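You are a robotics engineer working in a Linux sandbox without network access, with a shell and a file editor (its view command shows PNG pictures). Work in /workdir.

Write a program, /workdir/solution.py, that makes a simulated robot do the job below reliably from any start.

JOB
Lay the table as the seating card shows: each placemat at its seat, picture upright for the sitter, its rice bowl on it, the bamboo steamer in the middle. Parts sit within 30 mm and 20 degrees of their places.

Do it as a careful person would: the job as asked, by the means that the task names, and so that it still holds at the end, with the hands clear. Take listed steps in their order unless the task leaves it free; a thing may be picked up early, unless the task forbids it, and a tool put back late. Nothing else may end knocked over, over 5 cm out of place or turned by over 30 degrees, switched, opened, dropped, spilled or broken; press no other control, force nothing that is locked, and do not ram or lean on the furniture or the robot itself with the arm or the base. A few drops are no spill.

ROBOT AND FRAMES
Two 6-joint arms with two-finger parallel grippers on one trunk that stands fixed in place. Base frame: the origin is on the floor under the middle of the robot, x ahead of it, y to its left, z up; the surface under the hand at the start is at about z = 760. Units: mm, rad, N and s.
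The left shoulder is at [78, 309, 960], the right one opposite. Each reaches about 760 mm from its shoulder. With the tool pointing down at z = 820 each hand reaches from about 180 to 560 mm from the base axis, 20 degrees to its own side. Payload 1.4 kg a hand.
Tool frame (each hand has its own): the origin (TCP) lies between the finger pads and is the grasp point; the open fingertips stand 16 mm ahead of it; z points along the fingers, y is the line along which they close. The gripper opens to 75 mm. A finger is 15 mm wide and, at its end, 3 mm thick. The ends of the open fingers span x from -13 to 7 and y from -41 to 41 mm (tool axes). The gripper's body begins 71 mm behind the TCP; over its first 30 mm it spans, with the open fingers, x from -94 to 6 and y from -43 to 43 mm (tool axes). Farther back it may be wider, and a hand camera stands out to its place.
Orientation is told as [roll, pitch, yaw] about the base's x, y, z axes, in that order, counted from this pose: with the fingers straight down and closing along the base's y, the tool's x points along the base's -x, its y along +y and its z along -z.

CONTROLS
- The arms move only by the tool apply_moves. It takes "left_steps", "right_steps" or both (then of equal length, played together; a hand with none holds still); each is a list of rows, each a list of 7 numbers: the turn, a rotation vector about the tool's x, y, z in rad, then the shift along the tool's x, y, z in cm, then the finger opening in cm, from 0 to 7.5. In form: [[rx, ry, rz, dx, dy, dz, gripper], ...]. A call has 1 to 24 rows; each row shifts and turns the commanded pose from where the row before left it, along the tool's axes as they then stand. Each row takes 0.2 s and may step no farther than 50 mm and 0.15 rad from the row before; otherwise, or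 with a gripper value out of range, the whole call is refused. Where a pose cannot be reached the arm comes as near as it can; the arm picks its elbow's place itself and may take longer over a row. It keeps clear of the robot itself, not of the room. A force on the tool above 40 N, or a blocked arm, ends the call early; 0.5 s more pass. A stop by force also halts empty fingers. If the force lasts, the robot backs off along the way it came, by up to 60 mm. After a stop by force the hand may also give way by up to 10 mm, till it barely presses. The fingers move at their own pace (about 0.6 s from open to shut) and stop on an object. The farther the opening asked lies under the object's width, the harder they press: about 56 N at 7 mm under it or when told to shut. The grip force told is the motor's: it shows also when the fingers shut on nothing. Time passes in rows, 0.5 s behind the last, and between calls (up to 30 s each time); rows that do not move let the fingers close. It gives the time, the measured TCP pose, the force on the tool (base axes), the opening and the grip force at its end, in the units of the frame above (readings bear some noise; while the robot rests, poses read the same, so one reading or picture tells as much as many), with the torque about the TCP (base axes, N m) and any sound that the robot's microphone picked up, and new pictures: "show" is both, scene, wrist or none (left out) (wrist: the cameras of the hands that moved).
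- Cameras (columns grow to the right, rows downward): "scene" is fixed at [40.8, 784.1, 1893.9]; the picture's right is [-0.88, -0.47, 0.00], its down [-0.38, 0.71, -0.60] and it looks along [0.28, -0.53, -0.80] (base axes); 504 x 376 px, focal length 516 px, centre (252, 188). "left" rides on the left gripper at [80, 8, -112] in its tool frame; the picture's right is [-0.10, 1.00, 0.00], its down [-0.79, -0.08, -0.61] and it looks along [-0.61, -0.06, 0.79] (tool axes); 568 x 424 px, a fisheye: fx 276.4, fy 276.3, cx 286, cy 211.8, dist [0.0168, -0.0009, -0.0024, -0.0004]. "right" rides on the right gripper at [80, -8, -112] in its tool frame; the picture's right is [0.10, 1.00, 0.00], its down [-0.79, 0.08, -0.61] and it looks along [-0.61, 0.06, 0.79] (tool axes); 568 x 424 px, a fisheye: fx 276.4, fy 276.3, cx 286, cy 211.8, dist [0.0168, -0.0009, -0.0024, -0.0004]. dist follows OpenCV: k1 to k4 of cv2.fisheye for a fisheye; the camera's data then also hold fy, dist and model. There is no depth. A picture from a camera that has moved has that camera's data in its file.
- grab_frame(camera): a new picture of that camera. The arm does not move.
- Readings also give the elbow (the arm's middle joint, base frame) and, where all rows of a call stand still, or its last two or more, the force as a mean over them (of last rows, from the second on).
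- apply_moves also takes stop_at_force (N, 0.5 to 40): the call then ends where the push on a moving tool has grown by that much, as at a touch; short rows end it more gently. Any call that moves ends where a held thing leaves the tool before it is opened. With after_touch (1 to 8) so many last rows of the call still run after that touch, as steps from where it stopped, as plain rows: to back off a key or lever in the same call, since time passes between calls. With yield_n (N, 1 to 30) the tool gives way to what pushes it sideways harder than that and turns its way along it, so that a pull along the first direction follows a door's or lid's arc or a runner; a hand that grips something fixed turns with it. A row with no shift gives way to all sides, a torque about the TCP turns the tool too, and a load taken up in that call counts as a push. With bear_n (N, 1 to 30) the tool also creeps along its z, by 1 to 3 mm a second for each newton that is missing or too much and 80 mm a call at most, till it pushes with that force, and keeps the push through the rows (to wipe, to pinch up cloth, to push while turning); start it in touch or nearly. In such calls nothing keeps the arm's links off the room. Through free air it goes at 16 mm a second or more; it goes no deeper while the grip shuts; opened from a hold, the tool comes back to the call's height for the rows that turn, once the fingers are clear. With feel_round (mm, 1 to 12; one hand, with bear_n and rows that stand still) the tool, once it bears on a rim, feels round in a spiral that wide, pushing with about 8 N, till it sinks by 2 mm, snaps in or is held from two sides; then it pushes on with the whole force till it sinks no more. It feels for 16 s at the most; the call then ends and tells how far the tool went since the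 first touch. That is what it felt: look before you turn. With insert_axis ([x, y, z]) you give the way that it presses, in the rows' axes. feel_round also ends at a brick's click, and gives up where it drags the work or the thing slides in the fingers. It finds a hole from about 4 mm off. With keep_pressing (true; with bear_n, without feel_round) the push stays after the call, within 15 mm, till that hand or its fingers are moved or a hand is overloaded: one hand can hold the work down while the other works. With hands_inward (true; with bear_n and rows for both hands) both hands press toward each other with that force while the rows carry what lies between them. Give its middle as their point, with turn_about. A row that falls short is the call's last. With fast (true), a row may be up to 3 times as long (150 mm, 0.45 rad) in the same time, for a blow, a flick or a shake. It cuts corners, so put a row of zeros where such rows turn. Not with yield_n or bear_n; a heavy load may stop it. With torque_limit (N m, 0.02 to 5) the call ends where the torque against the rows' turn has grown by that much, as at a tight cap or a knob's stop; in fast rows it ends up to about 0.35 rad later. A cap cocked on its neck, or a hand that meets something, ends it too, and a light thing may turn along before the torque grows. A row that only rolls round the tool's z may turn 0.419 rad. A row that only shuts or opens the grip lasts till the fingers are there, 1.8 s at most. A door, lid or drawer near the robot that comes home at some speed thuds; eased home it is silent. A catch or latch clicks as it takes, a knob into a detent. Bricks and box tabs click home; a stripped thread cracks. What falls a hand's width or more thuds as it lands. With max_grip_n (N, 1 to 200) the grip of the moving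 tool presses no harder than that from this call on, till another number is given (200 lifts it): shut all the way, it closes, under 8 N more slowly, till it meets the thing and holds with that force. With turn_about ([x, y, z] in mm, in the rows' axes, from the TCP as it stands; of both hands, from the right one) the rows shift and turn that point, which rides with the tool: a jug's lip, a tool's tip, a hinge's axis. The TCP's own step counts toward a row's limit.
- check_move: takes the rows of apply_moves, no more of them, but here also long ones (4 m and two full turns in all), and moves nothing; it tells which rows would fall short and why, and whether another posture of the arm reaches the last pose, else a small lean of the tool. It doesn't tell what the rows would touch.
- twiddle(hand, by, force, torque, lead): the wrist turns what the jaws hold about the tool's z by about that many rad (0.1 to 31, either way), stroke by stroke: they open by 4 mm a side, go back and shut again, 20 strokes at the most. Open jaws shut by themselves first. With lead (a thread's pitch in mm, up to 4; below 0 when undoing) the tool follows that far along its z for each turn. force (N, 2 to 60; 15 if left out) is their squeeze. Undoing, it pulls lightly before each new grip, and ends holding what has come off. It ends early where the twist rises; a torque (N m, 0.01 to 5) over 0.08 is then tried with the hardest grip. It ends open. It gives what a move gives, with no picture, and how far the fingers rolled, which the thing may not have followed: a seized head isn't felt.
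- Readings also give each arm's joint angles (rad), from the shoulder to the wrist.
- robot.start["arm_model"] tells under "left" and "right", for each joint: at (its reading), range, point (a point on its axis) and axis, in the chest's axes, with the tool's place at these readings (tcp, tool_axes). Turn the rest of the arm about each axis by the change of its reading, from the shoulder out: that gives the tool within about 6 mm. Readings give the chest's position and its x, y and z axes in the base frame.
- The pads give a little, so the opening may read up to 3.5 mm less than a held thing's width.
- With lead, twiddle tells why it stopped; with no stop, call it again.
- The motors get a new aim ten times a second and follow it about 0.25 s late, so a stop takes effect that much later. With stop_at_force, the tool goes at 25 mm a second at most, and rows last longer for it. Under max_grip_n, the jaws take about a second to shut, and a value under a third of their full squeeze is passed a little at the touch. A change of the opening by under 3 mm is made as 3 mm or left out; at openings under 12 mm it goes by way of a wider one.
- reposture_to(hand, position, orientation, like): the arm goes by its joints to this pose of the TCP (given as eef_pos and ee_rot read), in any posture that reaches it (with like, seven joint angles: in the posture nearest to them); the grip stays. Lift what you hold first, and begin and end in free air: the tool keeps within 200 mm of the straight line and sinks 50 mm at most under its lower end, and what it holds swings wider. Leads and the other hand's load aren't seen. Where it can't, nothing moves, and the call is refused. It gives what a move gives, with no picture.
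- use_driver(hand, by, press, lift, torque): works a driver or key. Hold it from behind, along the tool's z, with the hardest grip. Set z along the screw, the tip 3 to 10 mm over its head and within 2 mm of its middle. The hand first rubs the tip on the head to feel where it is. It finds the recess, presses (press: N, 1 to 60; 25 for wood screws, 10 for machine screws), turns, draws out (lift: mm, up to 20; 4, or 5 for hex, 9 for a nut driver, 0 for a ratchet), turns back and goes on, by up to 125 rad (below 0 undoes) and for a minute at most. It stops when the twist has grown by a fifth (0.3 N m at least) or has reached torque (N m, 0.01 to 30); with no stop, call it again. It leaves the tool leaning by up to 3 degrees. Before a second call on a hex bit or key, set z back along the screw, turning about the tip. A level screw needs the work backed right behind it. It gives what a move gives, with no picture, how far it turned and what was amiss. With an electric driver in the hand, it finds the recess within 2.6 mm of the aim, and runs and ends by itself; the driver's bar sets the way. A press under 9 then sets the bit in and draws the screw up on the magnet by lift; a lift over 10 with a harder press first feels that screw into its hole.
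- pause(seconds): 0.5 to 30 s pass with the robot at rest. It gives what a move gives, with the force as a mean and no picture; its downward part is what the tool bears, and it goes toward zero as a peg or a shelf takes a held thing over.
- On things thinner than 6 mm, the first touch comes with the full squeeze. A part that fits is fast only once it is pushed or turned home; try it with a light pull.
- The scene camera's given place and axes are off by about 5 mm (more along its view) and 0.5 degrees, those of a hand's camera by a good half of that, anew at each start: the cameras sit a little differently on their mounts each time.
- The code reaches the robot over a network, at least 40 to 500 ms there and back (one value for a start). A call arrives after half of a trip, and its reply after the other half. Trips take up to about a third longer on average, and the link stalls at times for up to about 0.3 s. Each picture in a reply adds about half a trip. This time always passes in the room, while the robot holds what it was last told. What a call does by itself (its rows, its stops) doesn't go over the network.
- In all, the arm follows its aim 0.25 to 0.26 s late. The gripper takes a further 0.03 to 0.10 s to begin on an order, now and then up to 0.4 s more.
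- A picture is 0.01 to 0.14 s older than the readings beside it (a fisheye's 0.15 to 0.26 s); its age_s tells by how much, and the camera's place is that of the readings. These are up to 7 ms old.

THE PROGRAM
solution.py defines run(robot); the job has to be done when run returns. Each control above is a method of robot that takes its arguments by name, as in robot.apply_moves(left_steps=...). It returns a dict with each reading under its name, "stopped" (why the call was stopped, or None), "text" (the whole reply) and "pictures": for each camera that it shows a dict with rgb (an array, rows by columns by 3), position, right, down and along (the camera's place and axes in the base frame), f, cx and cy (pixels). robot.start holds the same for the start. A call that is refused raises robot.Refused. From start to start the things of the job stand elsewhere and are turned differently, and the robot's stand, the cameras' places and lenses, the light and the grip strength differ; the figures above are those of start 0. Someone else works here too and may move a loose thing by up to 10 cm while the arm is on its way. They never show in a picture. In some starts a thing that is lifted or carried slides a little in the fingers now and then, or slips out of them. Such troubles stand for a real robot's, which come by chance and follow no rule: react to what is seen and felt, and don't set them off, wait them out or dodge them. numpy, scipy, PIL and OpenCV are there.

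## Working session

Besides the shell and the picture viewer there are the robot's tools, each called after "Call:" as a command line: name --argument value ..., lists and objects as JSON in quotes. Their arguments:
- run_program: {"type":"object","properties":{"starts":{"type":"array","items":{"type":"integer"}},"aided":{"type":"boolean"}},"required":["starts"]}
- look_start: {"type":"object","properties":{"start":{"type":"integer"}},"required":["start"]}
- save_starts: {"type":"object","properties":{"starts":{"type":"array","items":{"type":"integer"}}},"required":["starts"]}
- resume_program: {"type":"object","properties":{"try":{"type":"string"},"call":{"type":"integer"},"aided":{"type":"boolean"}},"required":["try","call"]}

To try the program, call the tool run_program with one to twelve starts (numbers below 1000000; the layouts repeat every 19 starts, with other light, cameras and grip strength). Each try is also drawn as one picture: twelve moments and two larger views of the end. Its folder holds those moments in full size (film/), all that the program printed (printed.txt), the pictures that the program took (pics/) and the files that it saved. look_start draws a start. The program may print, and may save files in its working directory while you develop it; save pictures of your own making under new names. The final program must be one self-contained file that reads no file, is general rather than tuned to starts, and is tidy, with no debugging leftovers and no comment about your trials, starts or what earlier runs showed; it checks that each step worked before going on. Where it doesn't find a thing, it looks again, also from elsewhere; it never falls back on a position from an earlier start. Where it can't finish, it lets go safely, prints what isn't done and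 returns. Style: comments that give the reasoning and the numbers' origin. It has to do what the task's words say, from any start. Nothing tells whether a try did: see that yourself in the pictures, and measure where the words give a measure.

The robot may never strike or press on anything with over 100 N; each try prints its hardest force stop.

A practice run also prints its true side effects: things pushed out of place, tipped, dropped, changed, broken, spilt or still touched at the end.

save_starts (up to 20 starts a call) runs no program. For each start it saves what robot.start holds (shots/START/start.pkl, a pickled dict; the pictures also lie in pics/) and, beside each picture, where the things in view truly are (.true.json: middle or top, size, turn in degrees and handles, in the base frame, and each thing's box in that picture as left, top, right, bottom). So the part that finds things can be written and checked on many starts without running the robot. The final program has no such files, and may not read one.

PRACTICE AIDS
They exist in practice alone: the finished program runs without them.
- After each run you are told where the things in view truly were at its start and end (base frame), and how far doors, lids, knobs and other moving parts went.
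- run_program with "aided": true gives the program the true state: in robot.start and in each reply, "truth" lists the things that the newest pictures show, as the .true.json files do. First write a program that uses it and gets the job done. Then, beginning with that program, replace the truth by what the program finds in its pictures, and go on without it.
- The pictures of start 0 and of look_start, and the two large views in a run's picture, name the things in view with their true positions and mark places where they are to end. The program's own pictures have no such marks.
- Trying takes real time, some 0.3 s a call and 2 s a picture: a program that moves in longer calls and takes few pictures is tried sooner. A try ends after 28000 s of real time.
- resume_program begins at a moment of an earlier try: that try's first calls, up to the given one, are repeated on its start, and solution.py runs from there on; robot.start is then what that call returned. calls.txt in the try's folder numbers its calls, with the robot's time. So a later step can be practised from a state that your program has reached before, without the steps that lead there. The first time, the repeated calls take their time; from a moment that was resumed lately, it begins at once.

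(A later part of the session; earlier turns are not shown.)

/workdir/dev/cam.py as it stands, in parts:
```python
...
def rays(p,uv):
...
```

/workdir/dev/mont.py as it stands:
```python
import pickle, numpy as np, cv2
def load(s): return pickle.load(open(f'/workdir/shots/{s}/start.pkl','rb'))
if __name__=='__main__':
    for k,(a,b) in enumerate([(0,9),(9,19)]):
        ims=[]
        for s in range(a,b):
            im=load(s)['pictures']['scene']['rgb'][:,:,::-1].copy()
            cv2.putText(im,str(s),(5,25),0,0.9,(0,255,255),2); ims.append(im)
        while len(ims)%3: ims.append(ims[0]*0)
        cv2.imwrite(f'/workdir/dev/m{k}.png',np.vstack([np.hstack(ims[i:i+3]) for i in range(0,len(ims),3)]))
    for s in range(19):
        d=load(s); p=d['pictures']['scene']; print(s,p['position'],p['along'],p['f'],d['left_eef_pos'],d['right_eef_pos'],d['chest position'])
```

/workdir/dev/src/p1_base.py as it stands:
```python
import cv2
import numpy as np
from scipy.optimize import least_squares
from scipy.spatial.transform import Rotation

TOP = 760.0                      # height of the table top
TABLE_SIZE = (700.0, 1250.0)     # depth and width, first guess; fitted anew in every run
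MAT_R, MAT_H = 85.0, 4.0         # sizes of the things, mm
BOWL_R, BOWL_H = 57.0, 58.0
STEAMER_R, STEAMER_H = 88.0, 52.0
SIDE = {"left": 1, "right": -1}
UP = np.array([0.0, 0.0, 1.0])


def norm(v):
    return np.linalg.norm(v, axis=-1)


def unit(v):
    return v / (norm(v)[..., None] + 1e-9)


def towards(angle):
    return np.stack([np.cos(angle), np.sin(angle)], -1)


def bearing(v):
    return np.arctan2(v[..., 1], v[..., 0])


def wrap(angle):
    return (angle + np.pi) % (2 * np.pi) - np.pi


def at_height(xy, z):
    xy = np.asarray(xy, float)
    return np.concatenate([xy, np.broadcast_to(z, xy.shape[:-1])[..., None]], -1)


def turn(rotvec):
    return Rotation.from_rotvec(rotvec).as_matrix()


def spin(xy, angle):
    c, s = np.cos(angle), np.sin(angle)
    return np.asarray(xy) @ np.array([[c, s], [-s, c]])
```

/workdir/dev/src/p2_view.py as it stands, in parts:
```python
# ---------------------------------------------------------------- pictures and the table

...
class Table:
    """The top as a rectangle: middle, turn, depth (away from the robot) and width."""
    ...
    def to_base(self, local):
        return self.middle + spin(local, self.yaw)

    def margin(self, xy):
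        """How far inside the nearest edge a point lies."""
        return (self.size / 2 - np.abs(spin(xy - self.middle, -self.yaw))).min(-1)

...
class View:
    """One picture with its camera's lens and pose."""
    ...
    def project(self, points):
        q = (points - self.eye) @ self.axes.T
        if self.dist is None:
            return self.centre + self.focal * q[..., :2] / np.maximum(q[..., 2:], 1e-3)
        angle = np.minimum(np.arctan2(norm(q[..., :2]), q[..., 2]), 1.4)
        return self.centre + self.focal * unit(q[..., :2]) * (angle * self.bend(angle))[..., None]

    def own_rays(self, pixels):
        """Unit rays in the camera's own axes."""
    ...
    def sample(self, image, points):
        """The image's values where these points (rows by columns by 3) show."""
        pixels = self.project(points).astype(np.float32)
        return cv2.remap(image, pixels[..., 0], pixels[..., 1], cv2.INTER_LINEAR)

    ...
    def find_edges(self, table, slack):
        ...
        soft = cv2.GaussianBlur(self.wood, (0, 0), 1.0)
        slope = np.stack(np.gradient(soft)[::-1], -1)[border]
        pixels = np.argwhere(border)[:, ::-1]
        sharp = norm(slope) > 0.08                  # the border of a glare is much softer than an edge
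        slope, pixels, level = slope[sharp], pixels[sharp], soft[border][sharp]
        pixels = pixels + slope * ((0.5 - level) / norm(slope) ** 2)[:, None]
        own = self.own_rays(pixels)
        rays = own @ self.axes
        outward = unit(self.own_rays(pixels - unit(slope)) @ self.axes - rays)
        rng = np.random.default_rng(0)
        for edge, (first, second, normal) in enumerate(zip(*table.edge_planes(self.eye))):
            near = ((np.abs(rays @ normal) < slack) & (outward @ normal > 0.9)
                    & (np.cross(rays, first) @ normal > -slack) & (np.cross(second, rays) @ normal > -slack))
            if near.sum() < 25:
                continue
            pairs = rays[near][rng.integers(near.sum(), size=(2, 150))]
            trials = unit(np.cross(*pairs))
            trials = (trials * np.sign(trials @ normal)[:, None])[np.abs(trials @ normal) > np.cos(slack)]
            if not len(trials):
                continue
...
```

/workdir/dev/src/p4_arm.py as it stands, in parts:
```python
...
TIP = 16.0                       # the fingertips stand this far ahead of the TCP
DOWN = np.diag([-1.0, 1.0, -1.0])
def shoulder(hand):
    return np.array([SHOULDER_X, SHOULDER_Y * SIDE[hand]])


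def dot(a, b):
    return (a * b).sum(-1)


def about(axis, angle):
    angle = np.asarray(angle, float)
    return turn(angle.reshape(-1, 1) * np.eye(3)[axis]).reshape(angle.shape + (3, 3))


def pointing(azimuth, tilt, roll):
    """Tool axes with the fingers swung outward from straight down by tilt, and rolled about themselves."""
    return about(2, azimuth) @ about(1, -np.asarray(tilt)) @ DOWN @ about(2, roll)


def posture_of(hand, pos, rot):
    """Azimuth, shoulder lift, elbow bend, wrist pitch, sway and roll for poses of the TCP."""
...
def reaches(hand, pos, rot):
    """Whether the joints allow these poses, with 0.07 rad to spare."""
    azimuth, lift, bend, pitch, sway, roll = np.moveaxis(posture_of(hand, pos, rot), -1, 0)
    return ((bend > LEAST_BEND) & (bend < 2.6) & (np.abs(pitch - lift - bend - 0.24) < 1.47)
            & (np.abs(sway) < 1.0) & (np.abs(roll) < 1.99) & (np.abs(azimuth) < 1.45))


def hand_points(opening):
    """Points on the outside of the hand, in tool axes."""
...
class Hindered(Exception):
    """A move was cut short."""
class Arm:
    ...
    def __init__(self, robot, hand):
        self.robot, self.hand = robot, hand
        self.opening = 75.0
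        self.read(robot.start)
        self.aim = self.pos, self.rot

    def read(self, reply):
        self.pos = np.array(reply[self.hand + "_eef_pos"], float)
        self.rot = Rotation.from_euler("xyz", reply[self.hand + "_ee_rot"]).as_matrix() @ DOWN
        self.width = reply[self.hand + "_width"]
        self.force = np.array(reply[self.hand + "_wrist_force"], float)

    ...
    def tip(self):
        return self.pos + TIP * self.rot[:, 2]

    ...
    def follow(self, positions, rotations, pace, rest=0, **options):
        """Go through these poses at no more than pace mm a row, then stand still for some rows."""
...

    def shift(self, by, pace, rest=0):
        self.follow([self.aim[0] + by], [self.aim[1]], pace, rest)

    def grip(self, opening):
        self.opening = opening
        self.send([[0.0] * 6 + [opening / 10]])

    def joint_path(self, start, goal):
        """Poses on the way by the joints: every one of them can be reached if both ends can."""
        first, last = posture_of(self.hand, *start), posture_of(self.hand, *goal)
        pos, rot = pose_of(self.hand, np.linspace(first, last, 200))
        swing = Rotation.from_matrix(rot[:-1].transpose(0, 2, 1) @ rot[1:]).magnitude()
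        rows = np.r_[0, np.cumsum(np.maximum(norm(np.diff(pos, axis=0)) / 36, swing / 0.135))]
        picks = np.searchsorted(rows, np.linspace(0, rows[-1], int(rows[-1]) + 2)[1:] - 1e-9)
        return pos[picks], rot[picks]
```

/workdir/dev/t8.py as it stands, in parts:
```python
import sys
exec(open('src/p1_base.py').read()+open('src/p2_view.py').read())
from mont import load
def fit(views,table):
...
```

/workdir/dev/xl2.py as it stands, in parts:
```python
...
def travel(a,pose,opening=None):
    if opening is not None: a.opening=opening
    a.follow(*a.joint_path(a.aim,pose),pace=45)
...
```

Call:
run_program --starts '[0]' --aided true

```text
start 0: the program ran to its end; ended at 55 s after 28 calls; force stops 0; side effects: none; picture: runs/017_start0/film.png
truly, at the start (base frame, mm): cat placemat middle [504.0, -119.0, 762.0], turned -24.0 degrees; rice bowl middle [340.0, 219.0, 789.0], turned 6.0 degrees; rabbit placemat middle [545.0, 67.0, 766.0], turned -154.0 degrees; rice bowl middle [321.0, 381.0, 789.0], turned 170.0 degrees; pink bear placemat middle [553.0, 69.0, 762.0], turned 91.0 degrees; rice bowl middle [559.0, 307.0, 789.0], turned 80.0 degrees; brown bear placemat middle [491.0, -38.0, 770.0], turned -162.0 degrees; rice bowl middle [360.0, -523.0, 789.0], turned -78.0 degrees; dog placemat middle [524.0, -104.0, 766.0], turned 51.0 degrees; rice bowl middle [326.0, -239.0, 789.0], turned -92.0 degrees; bamboo steamer middle [590.0, -387.0, 786.0], turned 72.0 degrees
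truly, at the end (base frame, mm): cat placemat middle [505.0, -118.0, 762.0], turned -24.0 degrees; rice bowl middle [340.0, 219.0, 789.0], turned 6.0 degrees; rabbit placemat middle [544.0, 68.0, 766.0], turned -154.0 degrees; rice bowl middle [321.0, 381.0, 789.0], turned 170.0 degrees; pink bear placemat middle [553.0, 69.0, 762.0], turned 91.0 degrees; rice bowl middle [559.0, 307.0, 789.0], turned 80.0 degrees; brown bear placemat middle [340.0, -21.0, 762.0], turned -170.0 degrees; rice bowl middle [360.0, -523.0, 789.0], turned -78.0 degrees; dog placemat middle [525.0, -103.0, 766.0], turned 50.0 degrees; rice bowl middle [326.0, -239.0, 789.0], turned -92.0 degrees; bamboo steamer middle [590.0, -387.0, 786.0], turned 72.0 degrees
     brown 491,-38,770 y-162 t0 | cat 504,-119,762 y-24 t0 | dog 524,-104,766 y51 t0 | pink 553,69,762 y91 t0 | rabbit 545,67,766 y-154 t0
tilt 0.05
touch tip [493. -38. 773.] lag [-2. -0. -8.] rot [ 0. -0.  0.] F [0. 0. 4.]
drag tip [328.  -6. 766.] lag [-23. -12.  -7.] rot [ 3. -4. -2.] F [6. 2. 3.]
more tip [316. -16. 766.] lag [-19. -16.  -7.] rot [ 3. -4. -1.] F [3. 5. 2.]
more tip [315. -19. 765.] lag [-14. -17.  -7.] rot [ 3. -3. -0.] F [2. 4. 1.]
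     brown 340,-21,762 y-170 t0 | cat 504,-119,762 y-24 t0 | dog 523,-104,766 y51 t0 | pink 553,69,762 y91 t0 | rabbit 544,67,766 y-154 t0
twist tilt 0.05
touch tip [ 487. -117.  769.] lag [-1. -2. -8.] rot [ 0. -0.  0.] F [-2. -0.  3.]
twisted tip [ 464. -127.  769.] lag [ 23.   8. -22.] rot [-2.  5.  2.] F [-1. -2. 10.]
    dog twist brown 340,-21,762 y-170 t0 | cat 505,-118,762 y-24 t0 | dog 525,-103,766 y50 t0 | pink 553,69,762 y91 t0 | rabbit 544,67,766 y-154 t0
twist tilt 0.15000000000000002
touch tip [511.  82. 771.] lag [ -3.   2. -10.] rot [-0. -0. -0.] F [ 7. -2.  4.]
twisted tip [534.  65. 772.] lag [-26.  20. -23.] rot [-4. -5.  1.] F [ 4. -4.  5.]
    rabbit twist brown 340,-21,762 y-170 t0 | cat 505,-118,762 y-24 t0 | dog 525,-103,766 y50 t0 | pink 553,69,762 y91 t0 | rabbit 544,68,766 y-154 t0
```

```bash
cd /workdir/dev
cat > src/p5_scene.py <<'E'
# ---------------------------------------------------------------- the map of the table

SIZES = {"mat": (MAT_R, MAT_H), "bowl": (BOWL_R, BOWL_H), "steamer": (STEAMER_R, STEAMER_H)}
CARD_DEPTH, CARD_H = 130.0, 230.0
PLATE_X, PLATE_Y, PLATE_Z = 165.0, 410.0, 842.0     # the plate that carries the arms


class Thing:
    def __init__(self, kind, xy):
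        self.kind, self.xy = kind, np.array(xy, float)
        self.radius, self.height = SIZES[kind]
        self.seat = None         # of a mat: the seat that shows its picture, once that is known
        self.heading = None      # of a mat: where the top of its picture points
        self.below = []          # of a mat: the mats that it lies on
        self.colour = None       # of a bowl
        self.fresh = False       # seen since a hand last touched anything


class Seat:
    def __init__(self, xy, heading, colour, picture):
        self.xy, self.heading, self.colour, self.picture = xy, heading, colour, picture


def segment_distance(xy, a, b):
    share = np.clip(dot(xy - a, b - a) / (dot(b - a, b - a) + 1e-9), 0, 1)
    return norm(xy - a - share[..., None] * (b - a))


def resample(points, step):
    along = np.r_[0, np.cumsum(norm(np.diff(points, axis=0)))]
    marks = np.linspace(0, along[-1], int(along[-1] / step) + 2)
    return np.stack([np.interp(marks, along, points[:, i]) for i in (0, 1)], -1)


class Scene:
    """Where things stand, and where there is room."""

    def __init__(self, table, card_foot, seats, middle):
        self.table, self.card_foot, self.seats, self.middle = table, card_foot, seats, middle
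        self.things = []
        axes = [np.arange(-half + 50, half - 49, 10.0) for half in table.size / 2]
        self.grid = table.to_base(np.stack(np.meshgrid(*axes, indexing="ij"), -1))

    def all(self, *kinds, but=()):
        return [t for t in self.things if t.kind in kinds and t not in but]

    def tall(self, but=()):
        return self.all("bowl", "steamer", but=but)

    def covered(self, mat):
        return any(mat in other.below for other in self.all("mat"))

    def card_gap(self, xy):
        left, right = self.card_foot
        local = spin(xy - (left + right) / 2, np.pi / 2 - bearing(left - right)) - (CARD_DEPTH / 2, 0)
        beyond = np.abs(local) - (CARD_DEPTH / 2, norm(left - right) / 2)
        return norm(np.maximum(beyond, 0)) + np.minimum(beyond.max(-1), 0)

    def room(self, xy, radius, others=()):
        """The least gap between a disc at xy and the table's edge, the card or these things."""
        gap = np.minimum(self.table.margin(xy), self.card_gap(xy))
        for other in others:
            gap = np.minimum(gap, norm(xy - other.xy) - other.radius)
        return gap - radius

    def headroom(self, pos, rot, opening, but=()):
        """The least gap between a hand at these poses and anything that stands up."""
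        points = pos[..., None, :] + hand_points(opening) @ np.swapaxes(rot, -1, -2)
        xy, z = points[..., :2], points[..., 2]
        gap = np.minimum(np.maximum(self.card_gap(xy), z - TOP - CARD_H), np.maximum(xy[..., 0] - PLATE_X, z - PLATE_Z))
        for hand in SIDE:
            gap = np.minimum(gap, norm(xy - shoulder(hand)) - 60)
        for thing in self.tall(but):
            gap = np.minimum(gap, np.maximum(norm(xy - thing.xy) - thing.radius, z - TOP - MAT_H - thing.height))
        return gap.min(-1)

    def in_the_way(self, thing):
        """The things that a thing must go round: a carried one passes over the mats."""
        return self.all(*SIZES, but=[thing] + thing.below) if thing.kind == "mat" else self.tall([thing])

    def ways_from(self, thing):
        """Cheapest ways over the grid. Tight places cost more, and going through other things very much."""
        room = self.room(self.grid, thing.radius, self.in_the_way(thing))
        cost = 1 + 2 * np.clip(1 - room / 25, 0, 1) ** 2 + np.where(room < 0, 5 - 2 * room, 0)
        cost = (cost + 1000 * (self.room(self.grid, thing.radius) < 0)).ravel()
        index = np.arange(cost.size).reshape(room.shape)
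        links = [(index[:, :-1], index[:, 1:]), (index[:-1], index[1:]),
                 (index[:-1, :-1], index[1:, 1:]), (index[:-1, 1:], index[1:, :-1])]
        a, b = (np.concatenate([link[i].ravel() for link in links]) for i in (0, 1))
        cells = self.grid.reshape(-1, 2)
        graph = coo_matrix((norm(cells[a] - cells[b]) * (cost[a] + cost[b]) / 2, (a, b)), (cost.size,) * 2)
        return dijkstra(graph, directed=False, indices=norm(cells - thing.xy).argmin(), return_predecessors=True)

    def route(self, thing, goal):
        """A way of few straight legs to the goal, in 10 mm steps, and the things that block it."""
        cells, others = self.grid.reshape(-1, 2), self.in_the_way(thing)
        before = self.ways_from(thing)[1]
        chain = [norm(cells - goal).argmin()]
        while before[chain[-1]] >= 0:
            chain.append(before[chain[-1]])
        points = np.array([thing.xy, *cells[chain[-2:0:-1]], goal])
        room = np.minimum(self.room(points, thing.radius, others), 18)
        corners = [0]
        while corners[-1] < len(points) - 1:
            i = corners[-1]
            for j in range(len(points) - 1, i, -1):
                leg = np.linspace(points[i], points[j], j - i + 1)
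                if (self.room(leg, thing.radius, others) >= room[i:j + 1] - 3).all():
                    break
            corners.append(j)
        path = resample(points[corners], 10)
        gaps = [norm(path - other.xy) - other.radius - thing.radius for other in others]
        return path, [other for other, gap in zip(others, gaps)
                      if gap[-1] < -4 or gap.min() < min(gap[0], 0) - 4]

    def lane_gap(self, xy, radius):
        """The gap to the lanes along which the mats go, from the middle of the table to the seats."""
        return np.min([segment_distance(xy, self.middle, seat.xy) for seat in self.seats], 0) - MAT_R - radius


E
cat > src/p6_acts.py <<'E'
# ---------------------------------------------------------------- work with the fingertips

TILTS = np.arange(0.0, 0.66, 0.05)
QUARTER = np.pi / 2


def tip_pose(hand, xy, z, tilt, roll):
    """The pose that puts the shut fingertips at xy, leaning in the plane of the arm."""
    rot = pointing(bearing(xy - shoulder(hand)), tilt, roll)
    return at_height(xy, z) - TIP * rot[..., 2], rot


def least_tilt(hand, path, roll, most):
    """The most upright tool that reaches all along a path on the table, or None."""
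    for tilt in TILTS[TILTS <= most]:
        if reaches(hand, *tip_pose(hand, path, TOP + 8, tilt, roll)).all():
            return tilt
    return None


def raised(hand, pose, by):
    """The pose lifted, and drawn in as far as the arm needs it."""
    pos, rot = pose
    inward = at_height(unit(shoulder(hand) - pos[:2]), 0.0)
    trials = pos + by * UP + np.arange(0, 80, 4.0)[:, None] * inward
    return trials[reaches(hand, trials, rot).argmax()], rot


def touch_down(arm, pose):
    """Set the shut fingers lightly on the surface that the pose names."""
    arm.travel(raised(arm.hand, pose, 85), 0)
    arm.aim = arm.pos, arm.rot
    arm.move(raised(arm.hand, pose, 16), 20)
    arm.move((pose[0] - 7 * UP, pose[1]), 3.5)       # under 20 mm a second the touch is soft


def lift_off(arm):
    """Take the sideways pull out of the soft arm first, or it would flick the mat as it rises."""
    pos, rot = arm.pos, arm.aim[1]
    arm.follow([at_height(pos[:2], arm.aim[0][2]), pos + 10 * UP], [rot, rot], 8)
    arm.move(raised(arm.hand, arm.aim, 75), 30)


def slide(arm, path, tilt, roll, depth, leg):
    """Slide the fingertips along a path, commanded depth mm under the surface (about 0.35 N a mm).

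    The soft arm trails its command by some centimetres, so every few points
    the command is set ahead by as much as the fingertips trailed.
    """
    lead = 1.2 * depth * unit(path[1] - path[0])
    arm.move(tip_pose(arm.hand, path[0], arm.tip[2] - depth, tilt, roll), 5)
    for first in range(1, len(path), leg):
        part = path[first:first + leg]
        swerve = bearing(path[first:first + leg + 1][-1] - part[-1] + 1e-6 * (part[-1] - path[first - 1])) - bearing(path[first] - path[first - 1])
        leads = [spin(lead, wrap(swerve) * (i + 1) / len(part)) for i in range(len(part))]
        arm.follow(*tip_pose(arm.hand, part + leads, arm.tip[2] - depth, tilt, roll), 14)
        DBG("  slide err", part[-1] - arm.tip[:2], "lead", leads[-1], "z", round(arm.tip[2]), "dz", round(arm.tip[2] - (arm.aim[0] + TIP * arm.aim[1][:, 2])[2]), "F", arm.force)
        lead = leads[-1] + 0.8 * (part[-1] - arm.tip[:2])
        lead *= min(1, 45 / (norm(lead) + 1e-9))
    for _ in range(2):
        short = path[-1] - arm.tip[:2]
        if not 3 < norm(short) < 25:
            break
        arm.shift(at_height(short, 0.0), 8)


def plan_slide(scene, path, most_tilt=0.6):
    """The arm, tilt and roll that can slide along the path best, or None."""
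    options = []
    for hand in SIDE:
        for roll in (QUARTER, -QUARTER, 0.0):
            tilt = least_tilt(hand, path, roll, most_tilt)
            if tilt is not None:
                gap = scene.headroom(*tip_pose(hand, path, TOP, tilt, roll), 0).min()
                far = norm(path - shoulder(hand)).mean()
                if gap > 10:
                    options.append((tilt + far / 1000 - min(gap, 35) / 100 + 0.1 * (roll == 0), hand, tilt, roll))
    return min(options)[1:] if options else None


def plan_drag(scene, path):
    """How to drag a mat along as much of a path as one arm can: (finger path, hand, tilt, roll) or None.

    Pressed in its middle, a mat keeps its heading; off the middle only where the reach asks for it.
    """
    for length in range(min(len(path), 30), 1, -3):
        part = path[:length]
        inward = unit(min((shoulder(hand) - part[-1] for hand in SIDE), key=norm))
        for offset in (0, 15, 30, 45, 60):
            how = plan_slide(scene, part + offset * inward)
            if how:
                return (part + offset * inward, *how)
    return None


def drag(arm, path, tilt, roll, level, depth):
    touch_down(arm, tip_pose(arm.hand, path[0], TOP + level * MAT_H, tilt, roll))
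    slide(arm, path, tilt, roll, depth, 6)
    lift_off(arm)


# A mat on the bare table can't be twisted from above; it turns when its rim is pushed at a slant.
SLANT = 0.70                     # between the push and the rim's normal; the fingertip slips from about 0.8


def stroke_paths(centre, heading, amount, count):
    """Ways of a mat's middle and of the fingertip on its rim, and the rim's inward normal there.

    Under a push at a constant slant, mat and finger swing about one pivot, MAT_R / sin(SLANT) to the side.
    """
    sense = np.sign(amount)
    angles = heading[..., None] + np.linspace(0, amount, count)
    arms = MAT_R / np.sin(SLANT) * towards(angles + sense * QUARTER)
    middles = centre[..., None, :] + arms[..., :1, :] - arms
    normals = towards(angles + sense * SLANT)
    return middles, middles - (MAT_R + 4) * normals, normals


def plan_stroke(scene, mat, amount, centres, costs):
    """The cheapest stroke from one of these places: (centre, heading, hand, tilt, roll) or None."""
    headings = np.arange(-np.pi, np.pi, np.pi / 18)
    middles, fingers, normals = stroke_paths(centres[:, None], headings, amount, 5)
    fingers = np.concatenate([fingers[..., :1, :] - 18 * normals[..., :1, :], fingers], -2)
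    others = scene.in_the_way(mat)
    room = np.minimum(scene.room(middles[..., 1:, :], MAT_R, others), scene.room(fingers, 12, others)[..., 1:]).min(-1)
    room = np.minimum(room, scene.room(fingers[..., 0, :], 12, others))
    cost = costs[:, None] + 0.5 * norm(middles[..., -1, :] - mat.seat.xy) - 4 * np.minimum(room, 30)
    options = []
    for hand in SIDE:
        out = fingers[..., 1:, :] - shoulder(hand)
        tilt = np.maximum(norm(fingers - shoulder(hand)).max(-1) - 495, 0) / 235
        push = bearing(normals) - bearing(out)
        for sense in (1, -1):
            # The side of the finger that meets the rim has to be steep, or it rides up on the mat.
            lean = np.tan(0.35 - tilt[..., None] * np.sign(np.cos(push)))
            overhang = (np.maximum(-sense * np.sin(push), 0) + lean * np.abs(np.cos(push))).max(-1)
            total = cost + 250 * tilt + 200 * np.maximum(overhang, 0)
            options += [(total[i, j], i, j, hand, sense * QUARTER)
                        for i, j in np.argwhere((room > 6) & (tilt < 0.33) & (overhang < 0.45))]
    for _, i, j, hand, roll in sorted(options)[:400]:
        tilt = least_tilt(hand, fingers[i, j], roll, 0.36)
        if tilt is not None and scene.headroom(*tip_pose(hand, fingers[i, j], TOP, tilt, roll), 0).min() > 12:
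            return centres[i], headings[j], hand, tilt, roll
    return None


def stroke(arm, centre, heading, amount, tilt, roll):
    _, fingers, normals = stroke_paths(centre, np.array(heading), amount, int(abs(amount) * 20) + 2)
    start = fingers[0] - 18 * normals[0]
    touch_down(arm, tip_pose(arm.hand, start, TOP, tilt, roll))
    slide(arm, np.linspace(start, fingers[0] + 5 * normals[0], 3), tilt, roll, 6, 2)
    slide(arm, fingers + 5 * normals[0], tilt, roll, 6, 3)
    lift_off(arm)


def plan_nudge(scene, mat, direction):
    """A hand and tool axes with which the opening fingers push the mat this way, or None."""
    spots = mat.xy - np.array([[55.0], [MAT_R + 10]]) * towards(direction)
    for tilt in TILTS[TILTS <= 0.5]:
        for hand in sorted(SIDE, key=lambda h: norm(spots[1] - shoulder(h))):
            for yaw in (direction - QUARTER, direction + QUARTER):
                for rot in (pointing(yaw, tilt, 0.0), pointing(yaw, -tilt, 0.0)):
                    pos = at_height(spots, TOP + 10) - TIP * rot[:, 2]
                    if reaches(hand, pos, rot).all() and scene.headroom(pos, rot, 75).min() > 10:
                        return hand, rot
    return None


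def nudge(arm, mat, direction, rot, sink):
    """Push the top mat of a stack by itself.

    Only an arm at rest holds its height to a millimetre. So the fingers feel the mat's top,
    hover beside its rim, sink mm lower, and push it by opening.
    """
    along = towards(direction)
    touch_down(arm, (at_height(mat.xy - 55 * along, TOP + 2 * MAT_H) - TIP * rot[:, 2], rot))
    level = arm.tip[2] - sink
    arm.shift(14 * UP, 7)
    spot = mat.xy - (MAT_R + 10) * along
    arm.shift(at_height(spot - arm.tip[:2], 0.0), 12)
    arm.shift(at_height(spot - arm.tip[:2], 0.0), 12)
    for _ in range(12):
        off = level - arm.tip[2]
        DBG("  hover", round(-off, 1), arm.tip[:2] - spot, np.degrees(Rotation.from_matrix(arm.rot @ rot.T).as_rotvec()))
        if abs(off) < 0.6:
            break
        arm.shift(np.clip(0.8 * off, -3, 3) * UP, 3, rest=1)
    for opening in (25, 50, 75):
        arm.grip(opening)
        DBG("  open", round(arm.tip[2] - level, 1), arm.tip[:2] - spot)
    arm.move(raised(arm.hand, arm.aim, 80), 25)


# ---------------------------------------------------------------- carrying by the rim

# Distance of the grasp from the middle, its height, the flare of the wall, and the opening.
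RIM = {"bowl": (52.0, 48.0, 0.30, 48.0), "steamer": (84.0, 44.0, 0.0, 30.0)}
SWINGS = np.linspace(-1.9, 1.9, 21)


def rim_pose(hand, kind, xy, rise, side, swing, extra):
    """The fingers astride the rim, which lies on this side of the tool; extra lean gains reach."""
    reach, height, flare, _ = RIM[kind]
    yaw = bearing(xy - shoulder(hand)) + swing
    inward = side * towards(yaw + QUARTER)
    pos = at_height(xy - inward * (reach + height * np.asarray(extra))[..., None], TOP + height + rise)
    return pos, about(2, yaw) @ DOWN @ about(0, -side * (flare + extra))


def plan_carry(scene, thing, path, rise):
    """The best arm and grasp for carrying a thing along a path: (hand, side, swings, extra leans) or None."""
    options = []
    share = np.linspace(0, 1, len(path))
    pairs = np.stack(np.indices((len(SWINGS),) * 2), -1).reshape(-1, 2)
    between = pairs[:, :1] + share * (pairs[:, 1:] - pairs[:, :1])
    rises = np.r_[0, np.full(len(path) - 2, rise), 0][:, None]
    for hand in SIDE:
        for side in (1, -1):
            extra = np.full((len(path), len(SWINGS)), np.nan)
            for lean in np.arange(0.3 if thing.kind == "bowl" else 0.15, -0.01, -0.05):
                pose = rim_pose(hand, thing.kind, path[:, None], rise + 15, side, SWINGS, np.full(extra.shape, lean))
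                extra[reaches(hand, *pose)] = lean
            pose = rim_pose(hand, thing.kind, path[:, None], rises, side, SWINGS, np.nan_to_num(extra))
            gap = scene.headroom(*pose, RIM[thing.kind][3], [thing])
            merit = np.where(np.isnan(extra) | (gap < 8), -1e4, np.minimum(gap, 35) - 100 * np.nan_to_num(extra))
            steps = np.arange(len(path))
            on_way = np.minimum(merit[steps, np.floor(between).astype(int)], merit[steps, np.ceil(between).astype(int)])
            total = (on_way.min(1) + on_way[:, 0] + on_way[:, -1] - 0.5 * np.abs(pairs[:, 0] - pairs[:, 1])
                     - 2 * np.abs(SWINGS[pairs]).max(1))
            best = total.argmax()
            if on_way[best].min() > -1e3:
                leans = np.maximum(extra[steps, np.floor(between[best]).astype(int)],
                                   extra[steps, np.ceil(between[best]).astype(int)])
                options.append((total[best], hand, side, np.interp(between[best], np.arange(len(SWINGS)), SWINGS), leans))
    return max(options, key=lambda option: option[0])[1:] if options else None


def clear_of_rim(hand, pose, by=75):
    """The pose drawn back along the fingers."""
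    pos, rot = pose
    return raised(hand, (pos - 30 * rot[:, 2], rot), by - 30)


def carry(arm, thing, path, rise, floors, side, swings, leans):
    """Take a thing by its rim and carry it low, so that a slip does no harm."""
    kind, opening = thing.kind, RIM[thing.kind][3]
    grasp = rim_pose(arm.hand, kind, path[0], floors[0], side, swings[0], leans[0])
    arm.travel(clear_of_rim(arm.hand, grasp), opening)
    arm.aim = arm.pos, arm.rot
    arm.move((grasp[0] - 38 * grasp[1][:, 2], grasp[1]), 15)
    arm.shift(grasp[0] - 38 * grasp[1][:, 2] - arm.pos, 10)
    arm.follow([arm.aim[0] + 38 * grasp[1][:, 2]], [grasp[1]], 5)
    arm.grip(0)
    DBG("  grasp", arm.pos - grasp[0], "width", arm.width)
    if arm.width < 1.2:
        raise Hindered(f"the fingers missed the {kind}")
    arm.holding = True
    offset = arm.aim[0] - arm.pos
    pos, rot = rim_pose(arm.hand, kind, path, rise, side, swings, leans + 0.06)     # the load bends it back
    arm.move((pos[0] + offset, rot[0]), 6)
    sag = max(pos[0, 2] - arm.pos[2], 0) * UP
    arm.follow(pos + offset + sag, rot, 22, rest=1)
    DBG("  carried", arm.pos - pos[-1], "sag", sag[2], "width", arm.width)
    goal = rim_pose(arm.hand, kind, path[-1], floors[1], side, swings[-1], leans[-1])
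    drift = at_height((arm.aim[0] - arm.pos)[:2], 0.0)
    arm.move((goal[0] + drift + sag + 8 * UP, rot[-1]), 6)
    arm.move((goal[0] + drift - 2 * UP, rot[-1]), 3)
    DBG("  set", arm.pos - goal[0], "width", arm.width)
    let_go(arm, opening)


def let_go(arm, opening):
    arm.holding = False
    arm.grip(opening * 0.8)
    arm.move((arm.aim[0] - 35 * arm.rot[:, 2], arm.aim[1]), 9)
    arm.move(raised(arm.hand, arm.aim, 45), 25)


E
python - <<'E'
import re
p='/workdir/dev/src/p4_arm.py'; s=open(p).read()
s=s.replace('''    def shift(self, by''','''    def move(self, pose, pace):
        self.follow([pose[0]], [pose[1]], pace)

    def shift(self, by''')
s=s.replace('''    def joint_path(self, start, goal):
        """Poses on the way by the joints: every one of them can be reached if both ends can."""
        first, last = posture_of(self.hand, *start), posture_of(self.hand, *goal)
''','''    def travel(self, goal, opening):
        """Go through free air by the joints: every pose on that way can be reached if both ends can."""
        self.opening = opening
        first, last = posture_of(self.hand, *self.aim), posture_of(self.hand, *goal)
''').replace("        return pos[picks], rot[picks]\n","        self.follow(pos[picks], rot[picks], 45, rest=1)\n")
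s=s.replace("        self.opening = 75.0\n","        self.opening = 75.0\n        self.holding = False\n")
open(p,'w').write(s)
p='/workdir/dev/src/p1_base.py'; s=open(p).read()
s=s.replace("from scipy.spatial.transform","from scipy.sparse import coo_matrix\nfrom scipy.sparse.csgraph import dijkstra\nfrom scipy.spatial.transform")
open(p,'w').write(s)
E
```

```text
(no output)
```

```bash
cd /workdir/dev; ls -la src; grep -n "def " src/p4_arm.py
```

```text
total 52
drwxr-xr-x 2 agent agent  4096 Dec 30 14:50 .
drwxr-xr-x 3 agent agent  4096 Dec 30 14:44 ..
-rw-r--r-- 1 agent agent  1177 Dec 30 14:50 p1_base.py
-rw-r--r-- 1 agent agent  6878 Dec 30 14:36 p2_view.py
-rw-r--r-- 1 agent agent  6731 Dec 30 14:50 p4_arm.py
-rw-r--r-- 1 agent agent  5977 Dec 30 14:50 p5_scene.py
-rw-r--r-- 1 agent agent 13451 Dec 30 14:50 p6_acts.py
11:def shoulder(hand):
15:def dot(a, b):
19:def about(axis, angle):
24:def pointing(azimuth, tilt, roll):
29:def posture_of(hand, pos, rot):
47:def pose_of(hand, posture):
56:def reaches(hand, pos, rot):
63:def hand_points(opening):
83:    def __init__(self, robot, hand):
90:    def read(self, reply):
97:    def tip(self):
100:    def send(self, rows, **options):
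108:    def follow(self, positions, rotations, pace, rest=0, **options):
123:    def move(self, pose, pace):
126:    def shift(self, by, pace, rest=0):
129:    def grip(self, opening):
133:    def travel(self, goal, opening):
```

```bash
cd /workdir/dev; python - <<'E'
p='src/p2_view.py'; s=open(p).read()
s=s.replace('''        outward = unit(self.own_rays(pixels - unit(slope)) @ self.axes - rays)
''','''        outward = unit(self.own_rays(pixels - unit(slope)) @ self.axes - rays)
        crossing = self.eye + rays * ((PLATE_Z - self.eye[2]) / np.minimum(rays[:, 2], -1e-3))[:, None]
        outward[(crossing[:, 0] < PLATE_X + 12) & (np.abs(crossing[:, 1]) < PLATE_Y + 20)] = 0   # the plate's edge
''')
open(p,'w').write(s)
p='src/p5_scene.py'; s=open(p).read()
l="PLATE_X, PLATE_Y, PLATE_Z = 165.0, 410.0, 842.0     # the plate that carries the arms\n"
open(p,'w').write(s.replace(l,''))
p='src/p1_base.py'; s=open(p).read()
open(p,'w').write(s.replace('SIDE = ',l+'SIDE = '))
E
cat > t10.py <<'E'
exec(open('t8.py').read().split("ims=[]")[0])
TABLE_SIZE=(702.,1241.)
ims=[]
for s in range(19):
    d=load(s); views=[View(d['pictures'][c],c) for c in ('left','right','scene')]
    t,r=fit(views,Table([540,0,0.05,*TABLE_SIZE])); print(s,np.round(t.values,2),round(r.cost))
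    a,b=np.meshgrid(np.arange(420,-380,-3.),np.arange(650,-650,-3.),indexing='ij')
    im=views[2].sample(views[2].rgb,at_height(t.to_base(np.stack([a,b],-1)),TOP))[:,:,::-1].astype(np.uint8).copy()
    for u,v in [(0,245),(0,27),(-497,11),(497,11),(-277,-142),(277,-142)]: cv2.circle(im,(int((650+u)/3),int((420+v)/3)),28,(0,255,0),1)
    cv2.putText(im,str(s),(5,25),0,0.9,(0,255,255),2); ims.append(im)
ims.append(ims[0]*0)
cv2.imwrite('a.png',np.vstack([np.hstack(ims[i:i+4]) for i in range(0,20,4)]))
E
python t10.py
```

```text
0 [ 5.62590e+02 -3.16000e+00  6.00000e-02  7.02230e+02  1.24026e+03] 18
1 [ 5.74680e+02 -1.38500e+01  6.00000e-02  7.07690e+02  1.25103e+03] 14
2 [5.7392e+02 3.4680e+01 4.0000e-02 7.4309e+02 1.2090e+03] 250
3 [ 5.37130e+02 -7.11900e+01  3.00000e-02  7.04060e+02  1.25733e+03] 41
4 [5.86390e+02 1.43800e+01 6.00000e-02 7.07890e+02 1.22393e+03] 61
5 [5.8444e+02 9.2330e+01 2.0000e-02 7.0632e+02 1.2356e+03] 847
6 [ 5.20950e+02 -1.26400e+01  6.00000e-02  7.09600e+02  1.25468e+03] 14
7 [5.1878e+02 4.0420e+01 6.0000e-02 7.0320e+02 1.2384e+03] 10
8 [5.18220e+02 3.61000e+00 2.00000e-02 6.66980e+02 1.22073e+03] 89
9 [5.20540e+02 4.06000e+01 6.00000e-02 7.06130e+02 1.24216e+03] 14
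10 [ 5.25300e+02 -1.69700e+01  5.00000e-02  7.03570e+02  1.24427e+03] 9
11 [ 5.2796e+02 -1.0500e+01  5.0000e-02  7.1669e+02  1.2614e+03] 15
12 [ 5.22980e+02 -5.92000e+01  6.00000e-02  7.05500e+02  1.24431e+03] 9
13 [ 5.34890e+02 -4.85100e+01  6.00000e-02  7.16720e+02  1.27263e+03] 28
14 [ 5.08340e+02 -6.27800e+01  6.00000e-02  7.02290e+02  1.25024e+03] 18
15 [5.70610e+02 3.87000e+00 6.00000e-02 7.03200e+02 1.24035e+03] 13
16 [ 4.0774e+02 -7.0760e+01 -1.0000e-02  5.9979e+02  1.3900e+03] 298
17 [ 5.1517e+02 -6.0610e+01  6.0000e-02  6.9934e+02  1.2384e+03] 9
18 [5.19050e+02 3.66200e+01 7.00000e-02 7.05540e+02 1.24319e+03] 10
```

View /workdir/dev/a.png

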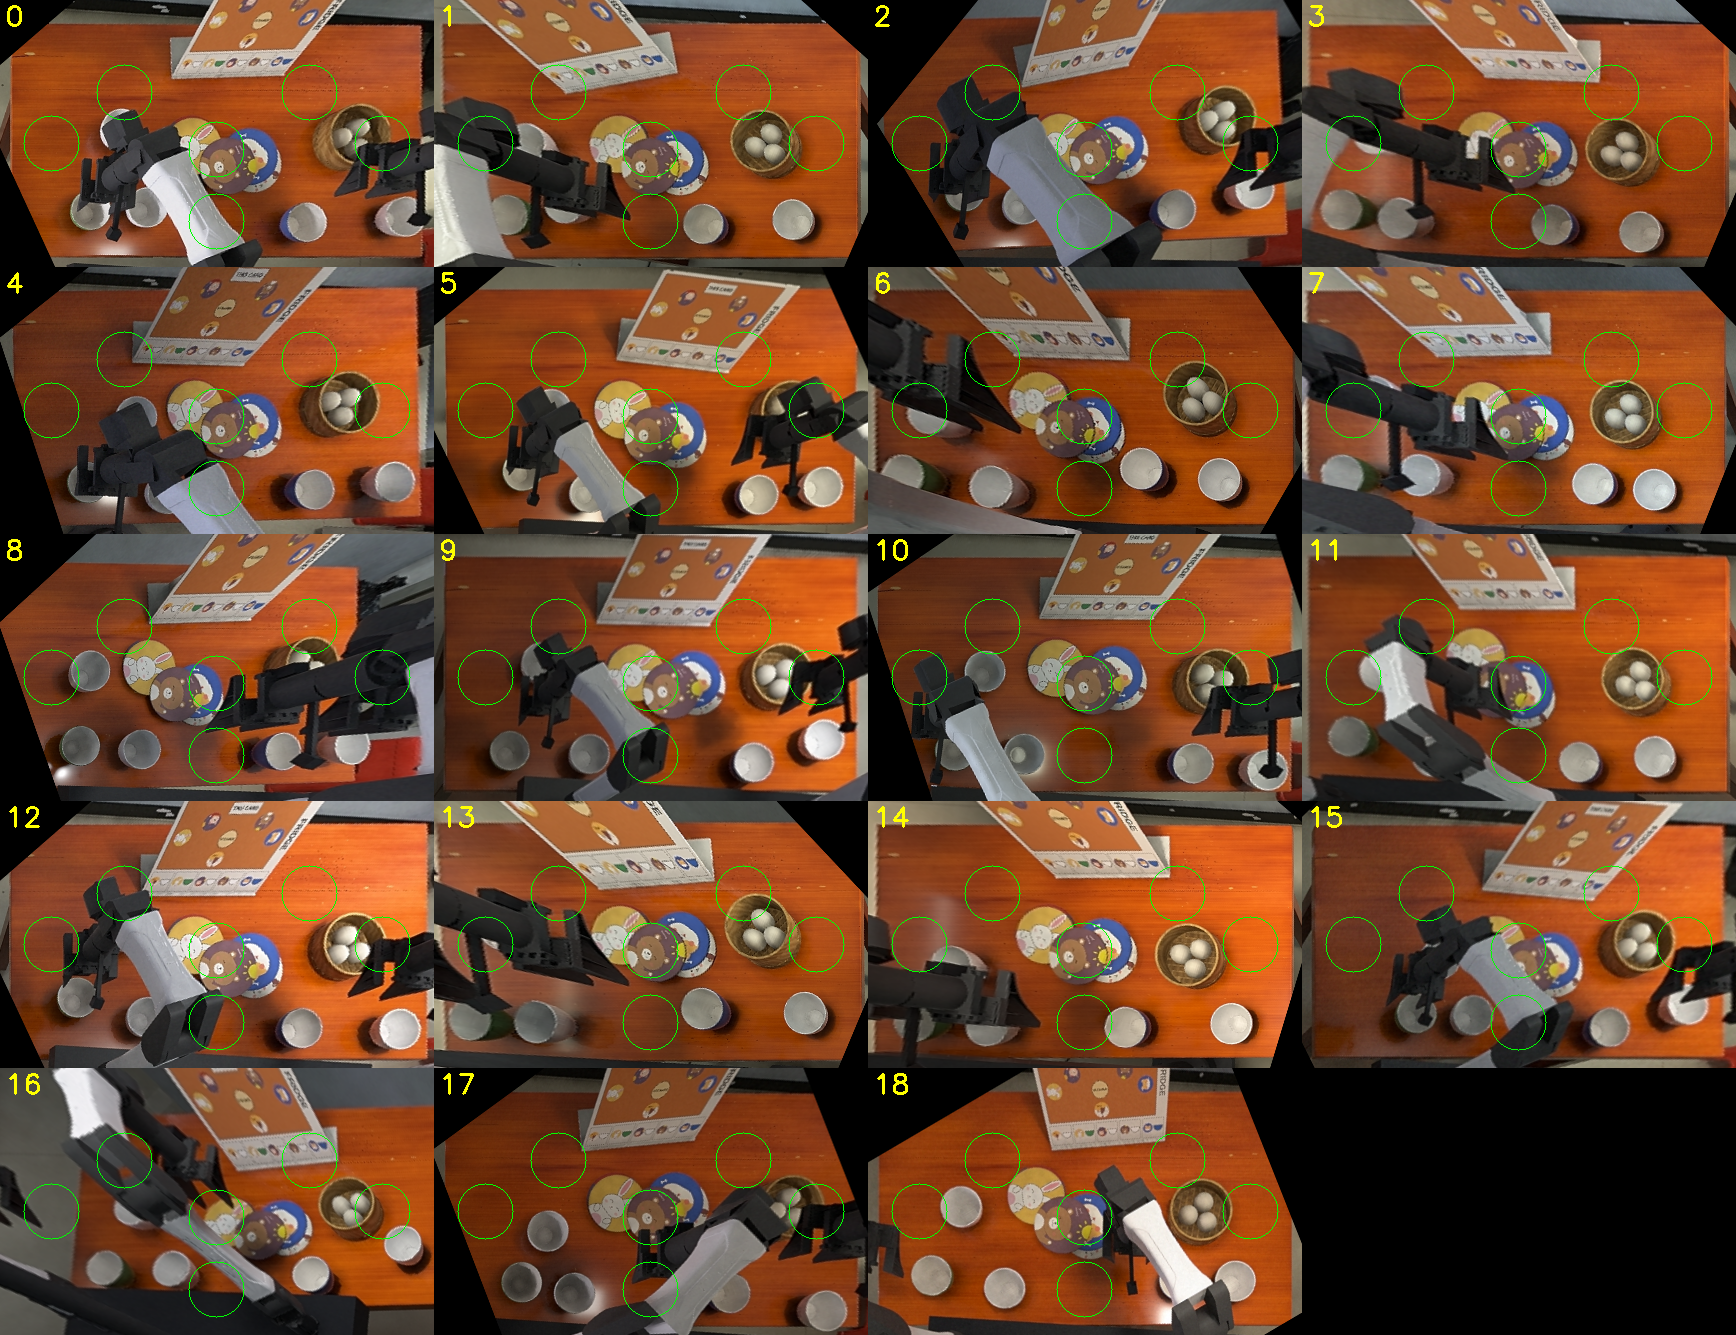

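```bash
cd /workdir/dev; cat > t11.py <<'E'
from mont import load
import numpy as np, cv2
ims=[]
for s in [1,4,5,8,12,15,18,3]:
    im=load(s)['pictures']['scene']['rgb']; f=im.astype(np.float32)
    red=(f[...,0]-f[...,1])/(f[...,0]+15)
    p=load(s)['pictures']['scene']
    from cam import project
    c=project({k:(np.array(v) if k!='model' else v) for k,v in p.items()},np.array([760,-10,840.]))
    x,y=int(np.clip(c[0]-100,0,304)),int(np.clip(c[1]-100,0,176))
    o=cv2.resize(im[y:y+200,x:x+200,::-1],None,fx=2.1,fy=2.1,interpolation=cv2.INTER_CUBIC); cv2.putText(o,str(s),(5,25),0,0.9,(0,255,255),2); ims.append(o)
cv2.imwrite('a.png',np.vstack([np.hstack(ims[i:i+4]) for i in range(0,8,4)]))
E
python t11.py; cat ../shots/5/pics/*scene*.true.json | head -c 2500
```

```text
{"time_s": 0.0, "things": [{"name": "cat placemat", "centre": [431.0, -40.0, 762.0], "size": [170.0, 170.0, 4.0], "yaw": -35.0, "tilt": 0, "foot_top_z": [760.0, 764.0], "box": [255, 121, 281, 166]}, {"name": "rice bowl", "centre": [249.0, 238.0, 789.0], "size": [115.0, 112.0, 58.0], "yaw": 7.0, "tilt": 0, "foot_top_z": [760.0, 818.0], "box": [240, 240, 285, 264]}, {"name": "rabbit placemat", "centre": [509.0, 134.0, 766.0], "size": [170.0, 170.0, 4.0], "yaw": -165.0, "tilt": 0, "foot_top_z": [764.0, 768.0], "box": [168, 152, 226, 205]}, {"name": "rice bowl", "centre": [302.0, 436.0, 789.0], "size": [115.0, 112.0, 58.0], "yaw": -124.0, "tilt": 0, "foot_top_z": [760.0, 818.0], "box": [182, 283, 228, 323]}, {"name": "pink bear placemat", "centre": [518.0, 134.0, 762.0], "size": [170.0, 170.0, 4.0], "yaw": 80.0, "tilt": 0, "foot_top_z": [760.0, 764.0], "box": [165, 152, 204, 202]}, {"name": "rice bowl", "centre": [479.0, 362.0, 789.0], "size": [115.0, 112.0, 58.0], "yaw": -78.0, "tilt": 0, "foot_top_z": [760.0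, 818.0], "box": [137, 220, 162, 239]}, {"name": "brown bear placemat", "centre": [434.0, 42.0, 770.0], "size": [170.0, 170.0, 4.0], "yaw": -173.0, "tilt": 0, "foot_top_z": [768.0, 772.0], "box": [207, 139, 267, 190]}, {"name": "rice bowl", "centre": [300.0, -442.0, 789.0], "size": [115.0, 112.0, 58.0], "yaw": -109.0, "tilt": 0, "foot_top_z": [760.0, 818.0], "box": [333, 44, 370, 77]}, {"name": "dog placemat", "centre": [454.0, -30.0, 766.0], "size": [170.0, 170.0, 4.0], "yaw": 40.0, "tilt": 0, "foot_top_z": [764.0, 768.0], "box": [215, 120, 273, 159]}, {"name": "rice bowl", "centre": [268.0, -254.0, 789.0], "size": [115.0, 112.0, 58.0], "yaw": -20.0, "tilt": 0, "foot_top_z": [760.0, 818.0], "box": [316, 89, 355, 123]}, {"name": "bamboo steamer", "centre": [514.0, -339.0, 786.0], "size": [176.0, 176.0, 52.0], "yaw": 137.0, "tilt": 0, "foot_top_z": [760.0, 812.0], "box": [246, 42, 290, 88]}, {"name": "seating card", "centre": [707.0, -14.0, 874.0], "size": [340.0, 124.0, 227.0], "yaw": -93.0, "tilt": 0, "foot_top_z": [760.0, 987.0], "box": [100, 17, 216, 164]}]}
```

View /workdir/dev/a.png

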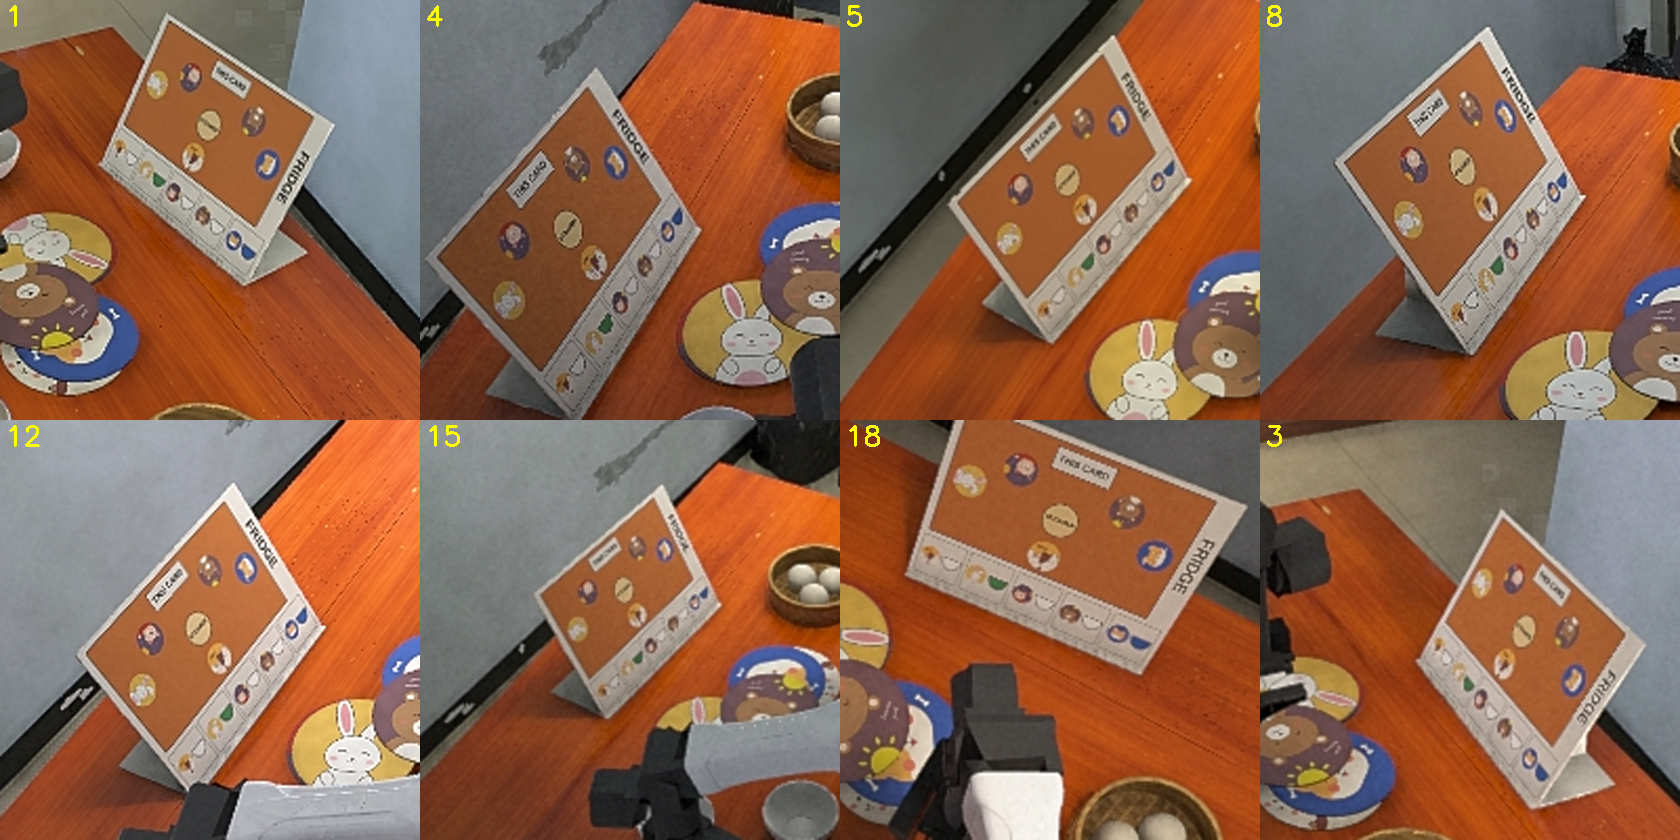

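Call:
look_start --start 1

```text
time: 0.0
left_eef_pos: [280.4, 435.6, 966.1]
left_ee_rot: [0.018, 0.001, 0.002]
left_wrist_force: [0.0, 0.9, 0.3]
left_wrist_torque: [0.01, 0.0, 0.0]
left_width: 75.0
left_grasp_force: 0.1
left_joint angles: [-0.466, 0.091, 0.0, 1.785, 1.258, 1.587, -0.464]
left_elbow: [99.0, 320.1, 1222.8]
right_eef_pos: [280.9, -180.9, 1026.5]
right_ee_rot: [0.011, -0.002, -0.001]
right_wrist_force: [0.0, 0.5, -0.5]
right_wrist_torque: [0.04, -0.01, -0.01]
right_width: 75.0
right_grasp_force: 0.1
right_joint angles: [0.419, 0.079, 0.0, 1.559, 1.499, 1.562, 0.419]
right_elbow: [96.9, -283.9, 1222.8]
chest position: [-0.1, -0.2, 959.9]
chest axes: [[1.0, -0.0004, 0.0], [0.0004, 1.0, 0.0], [0.0, 0.0, 1.0]]
pictures: runs/018_start1/pics/000_scene.png, runs/018_start1/pics/000_right.png, runs/018_start1/pics/000_left.png
```

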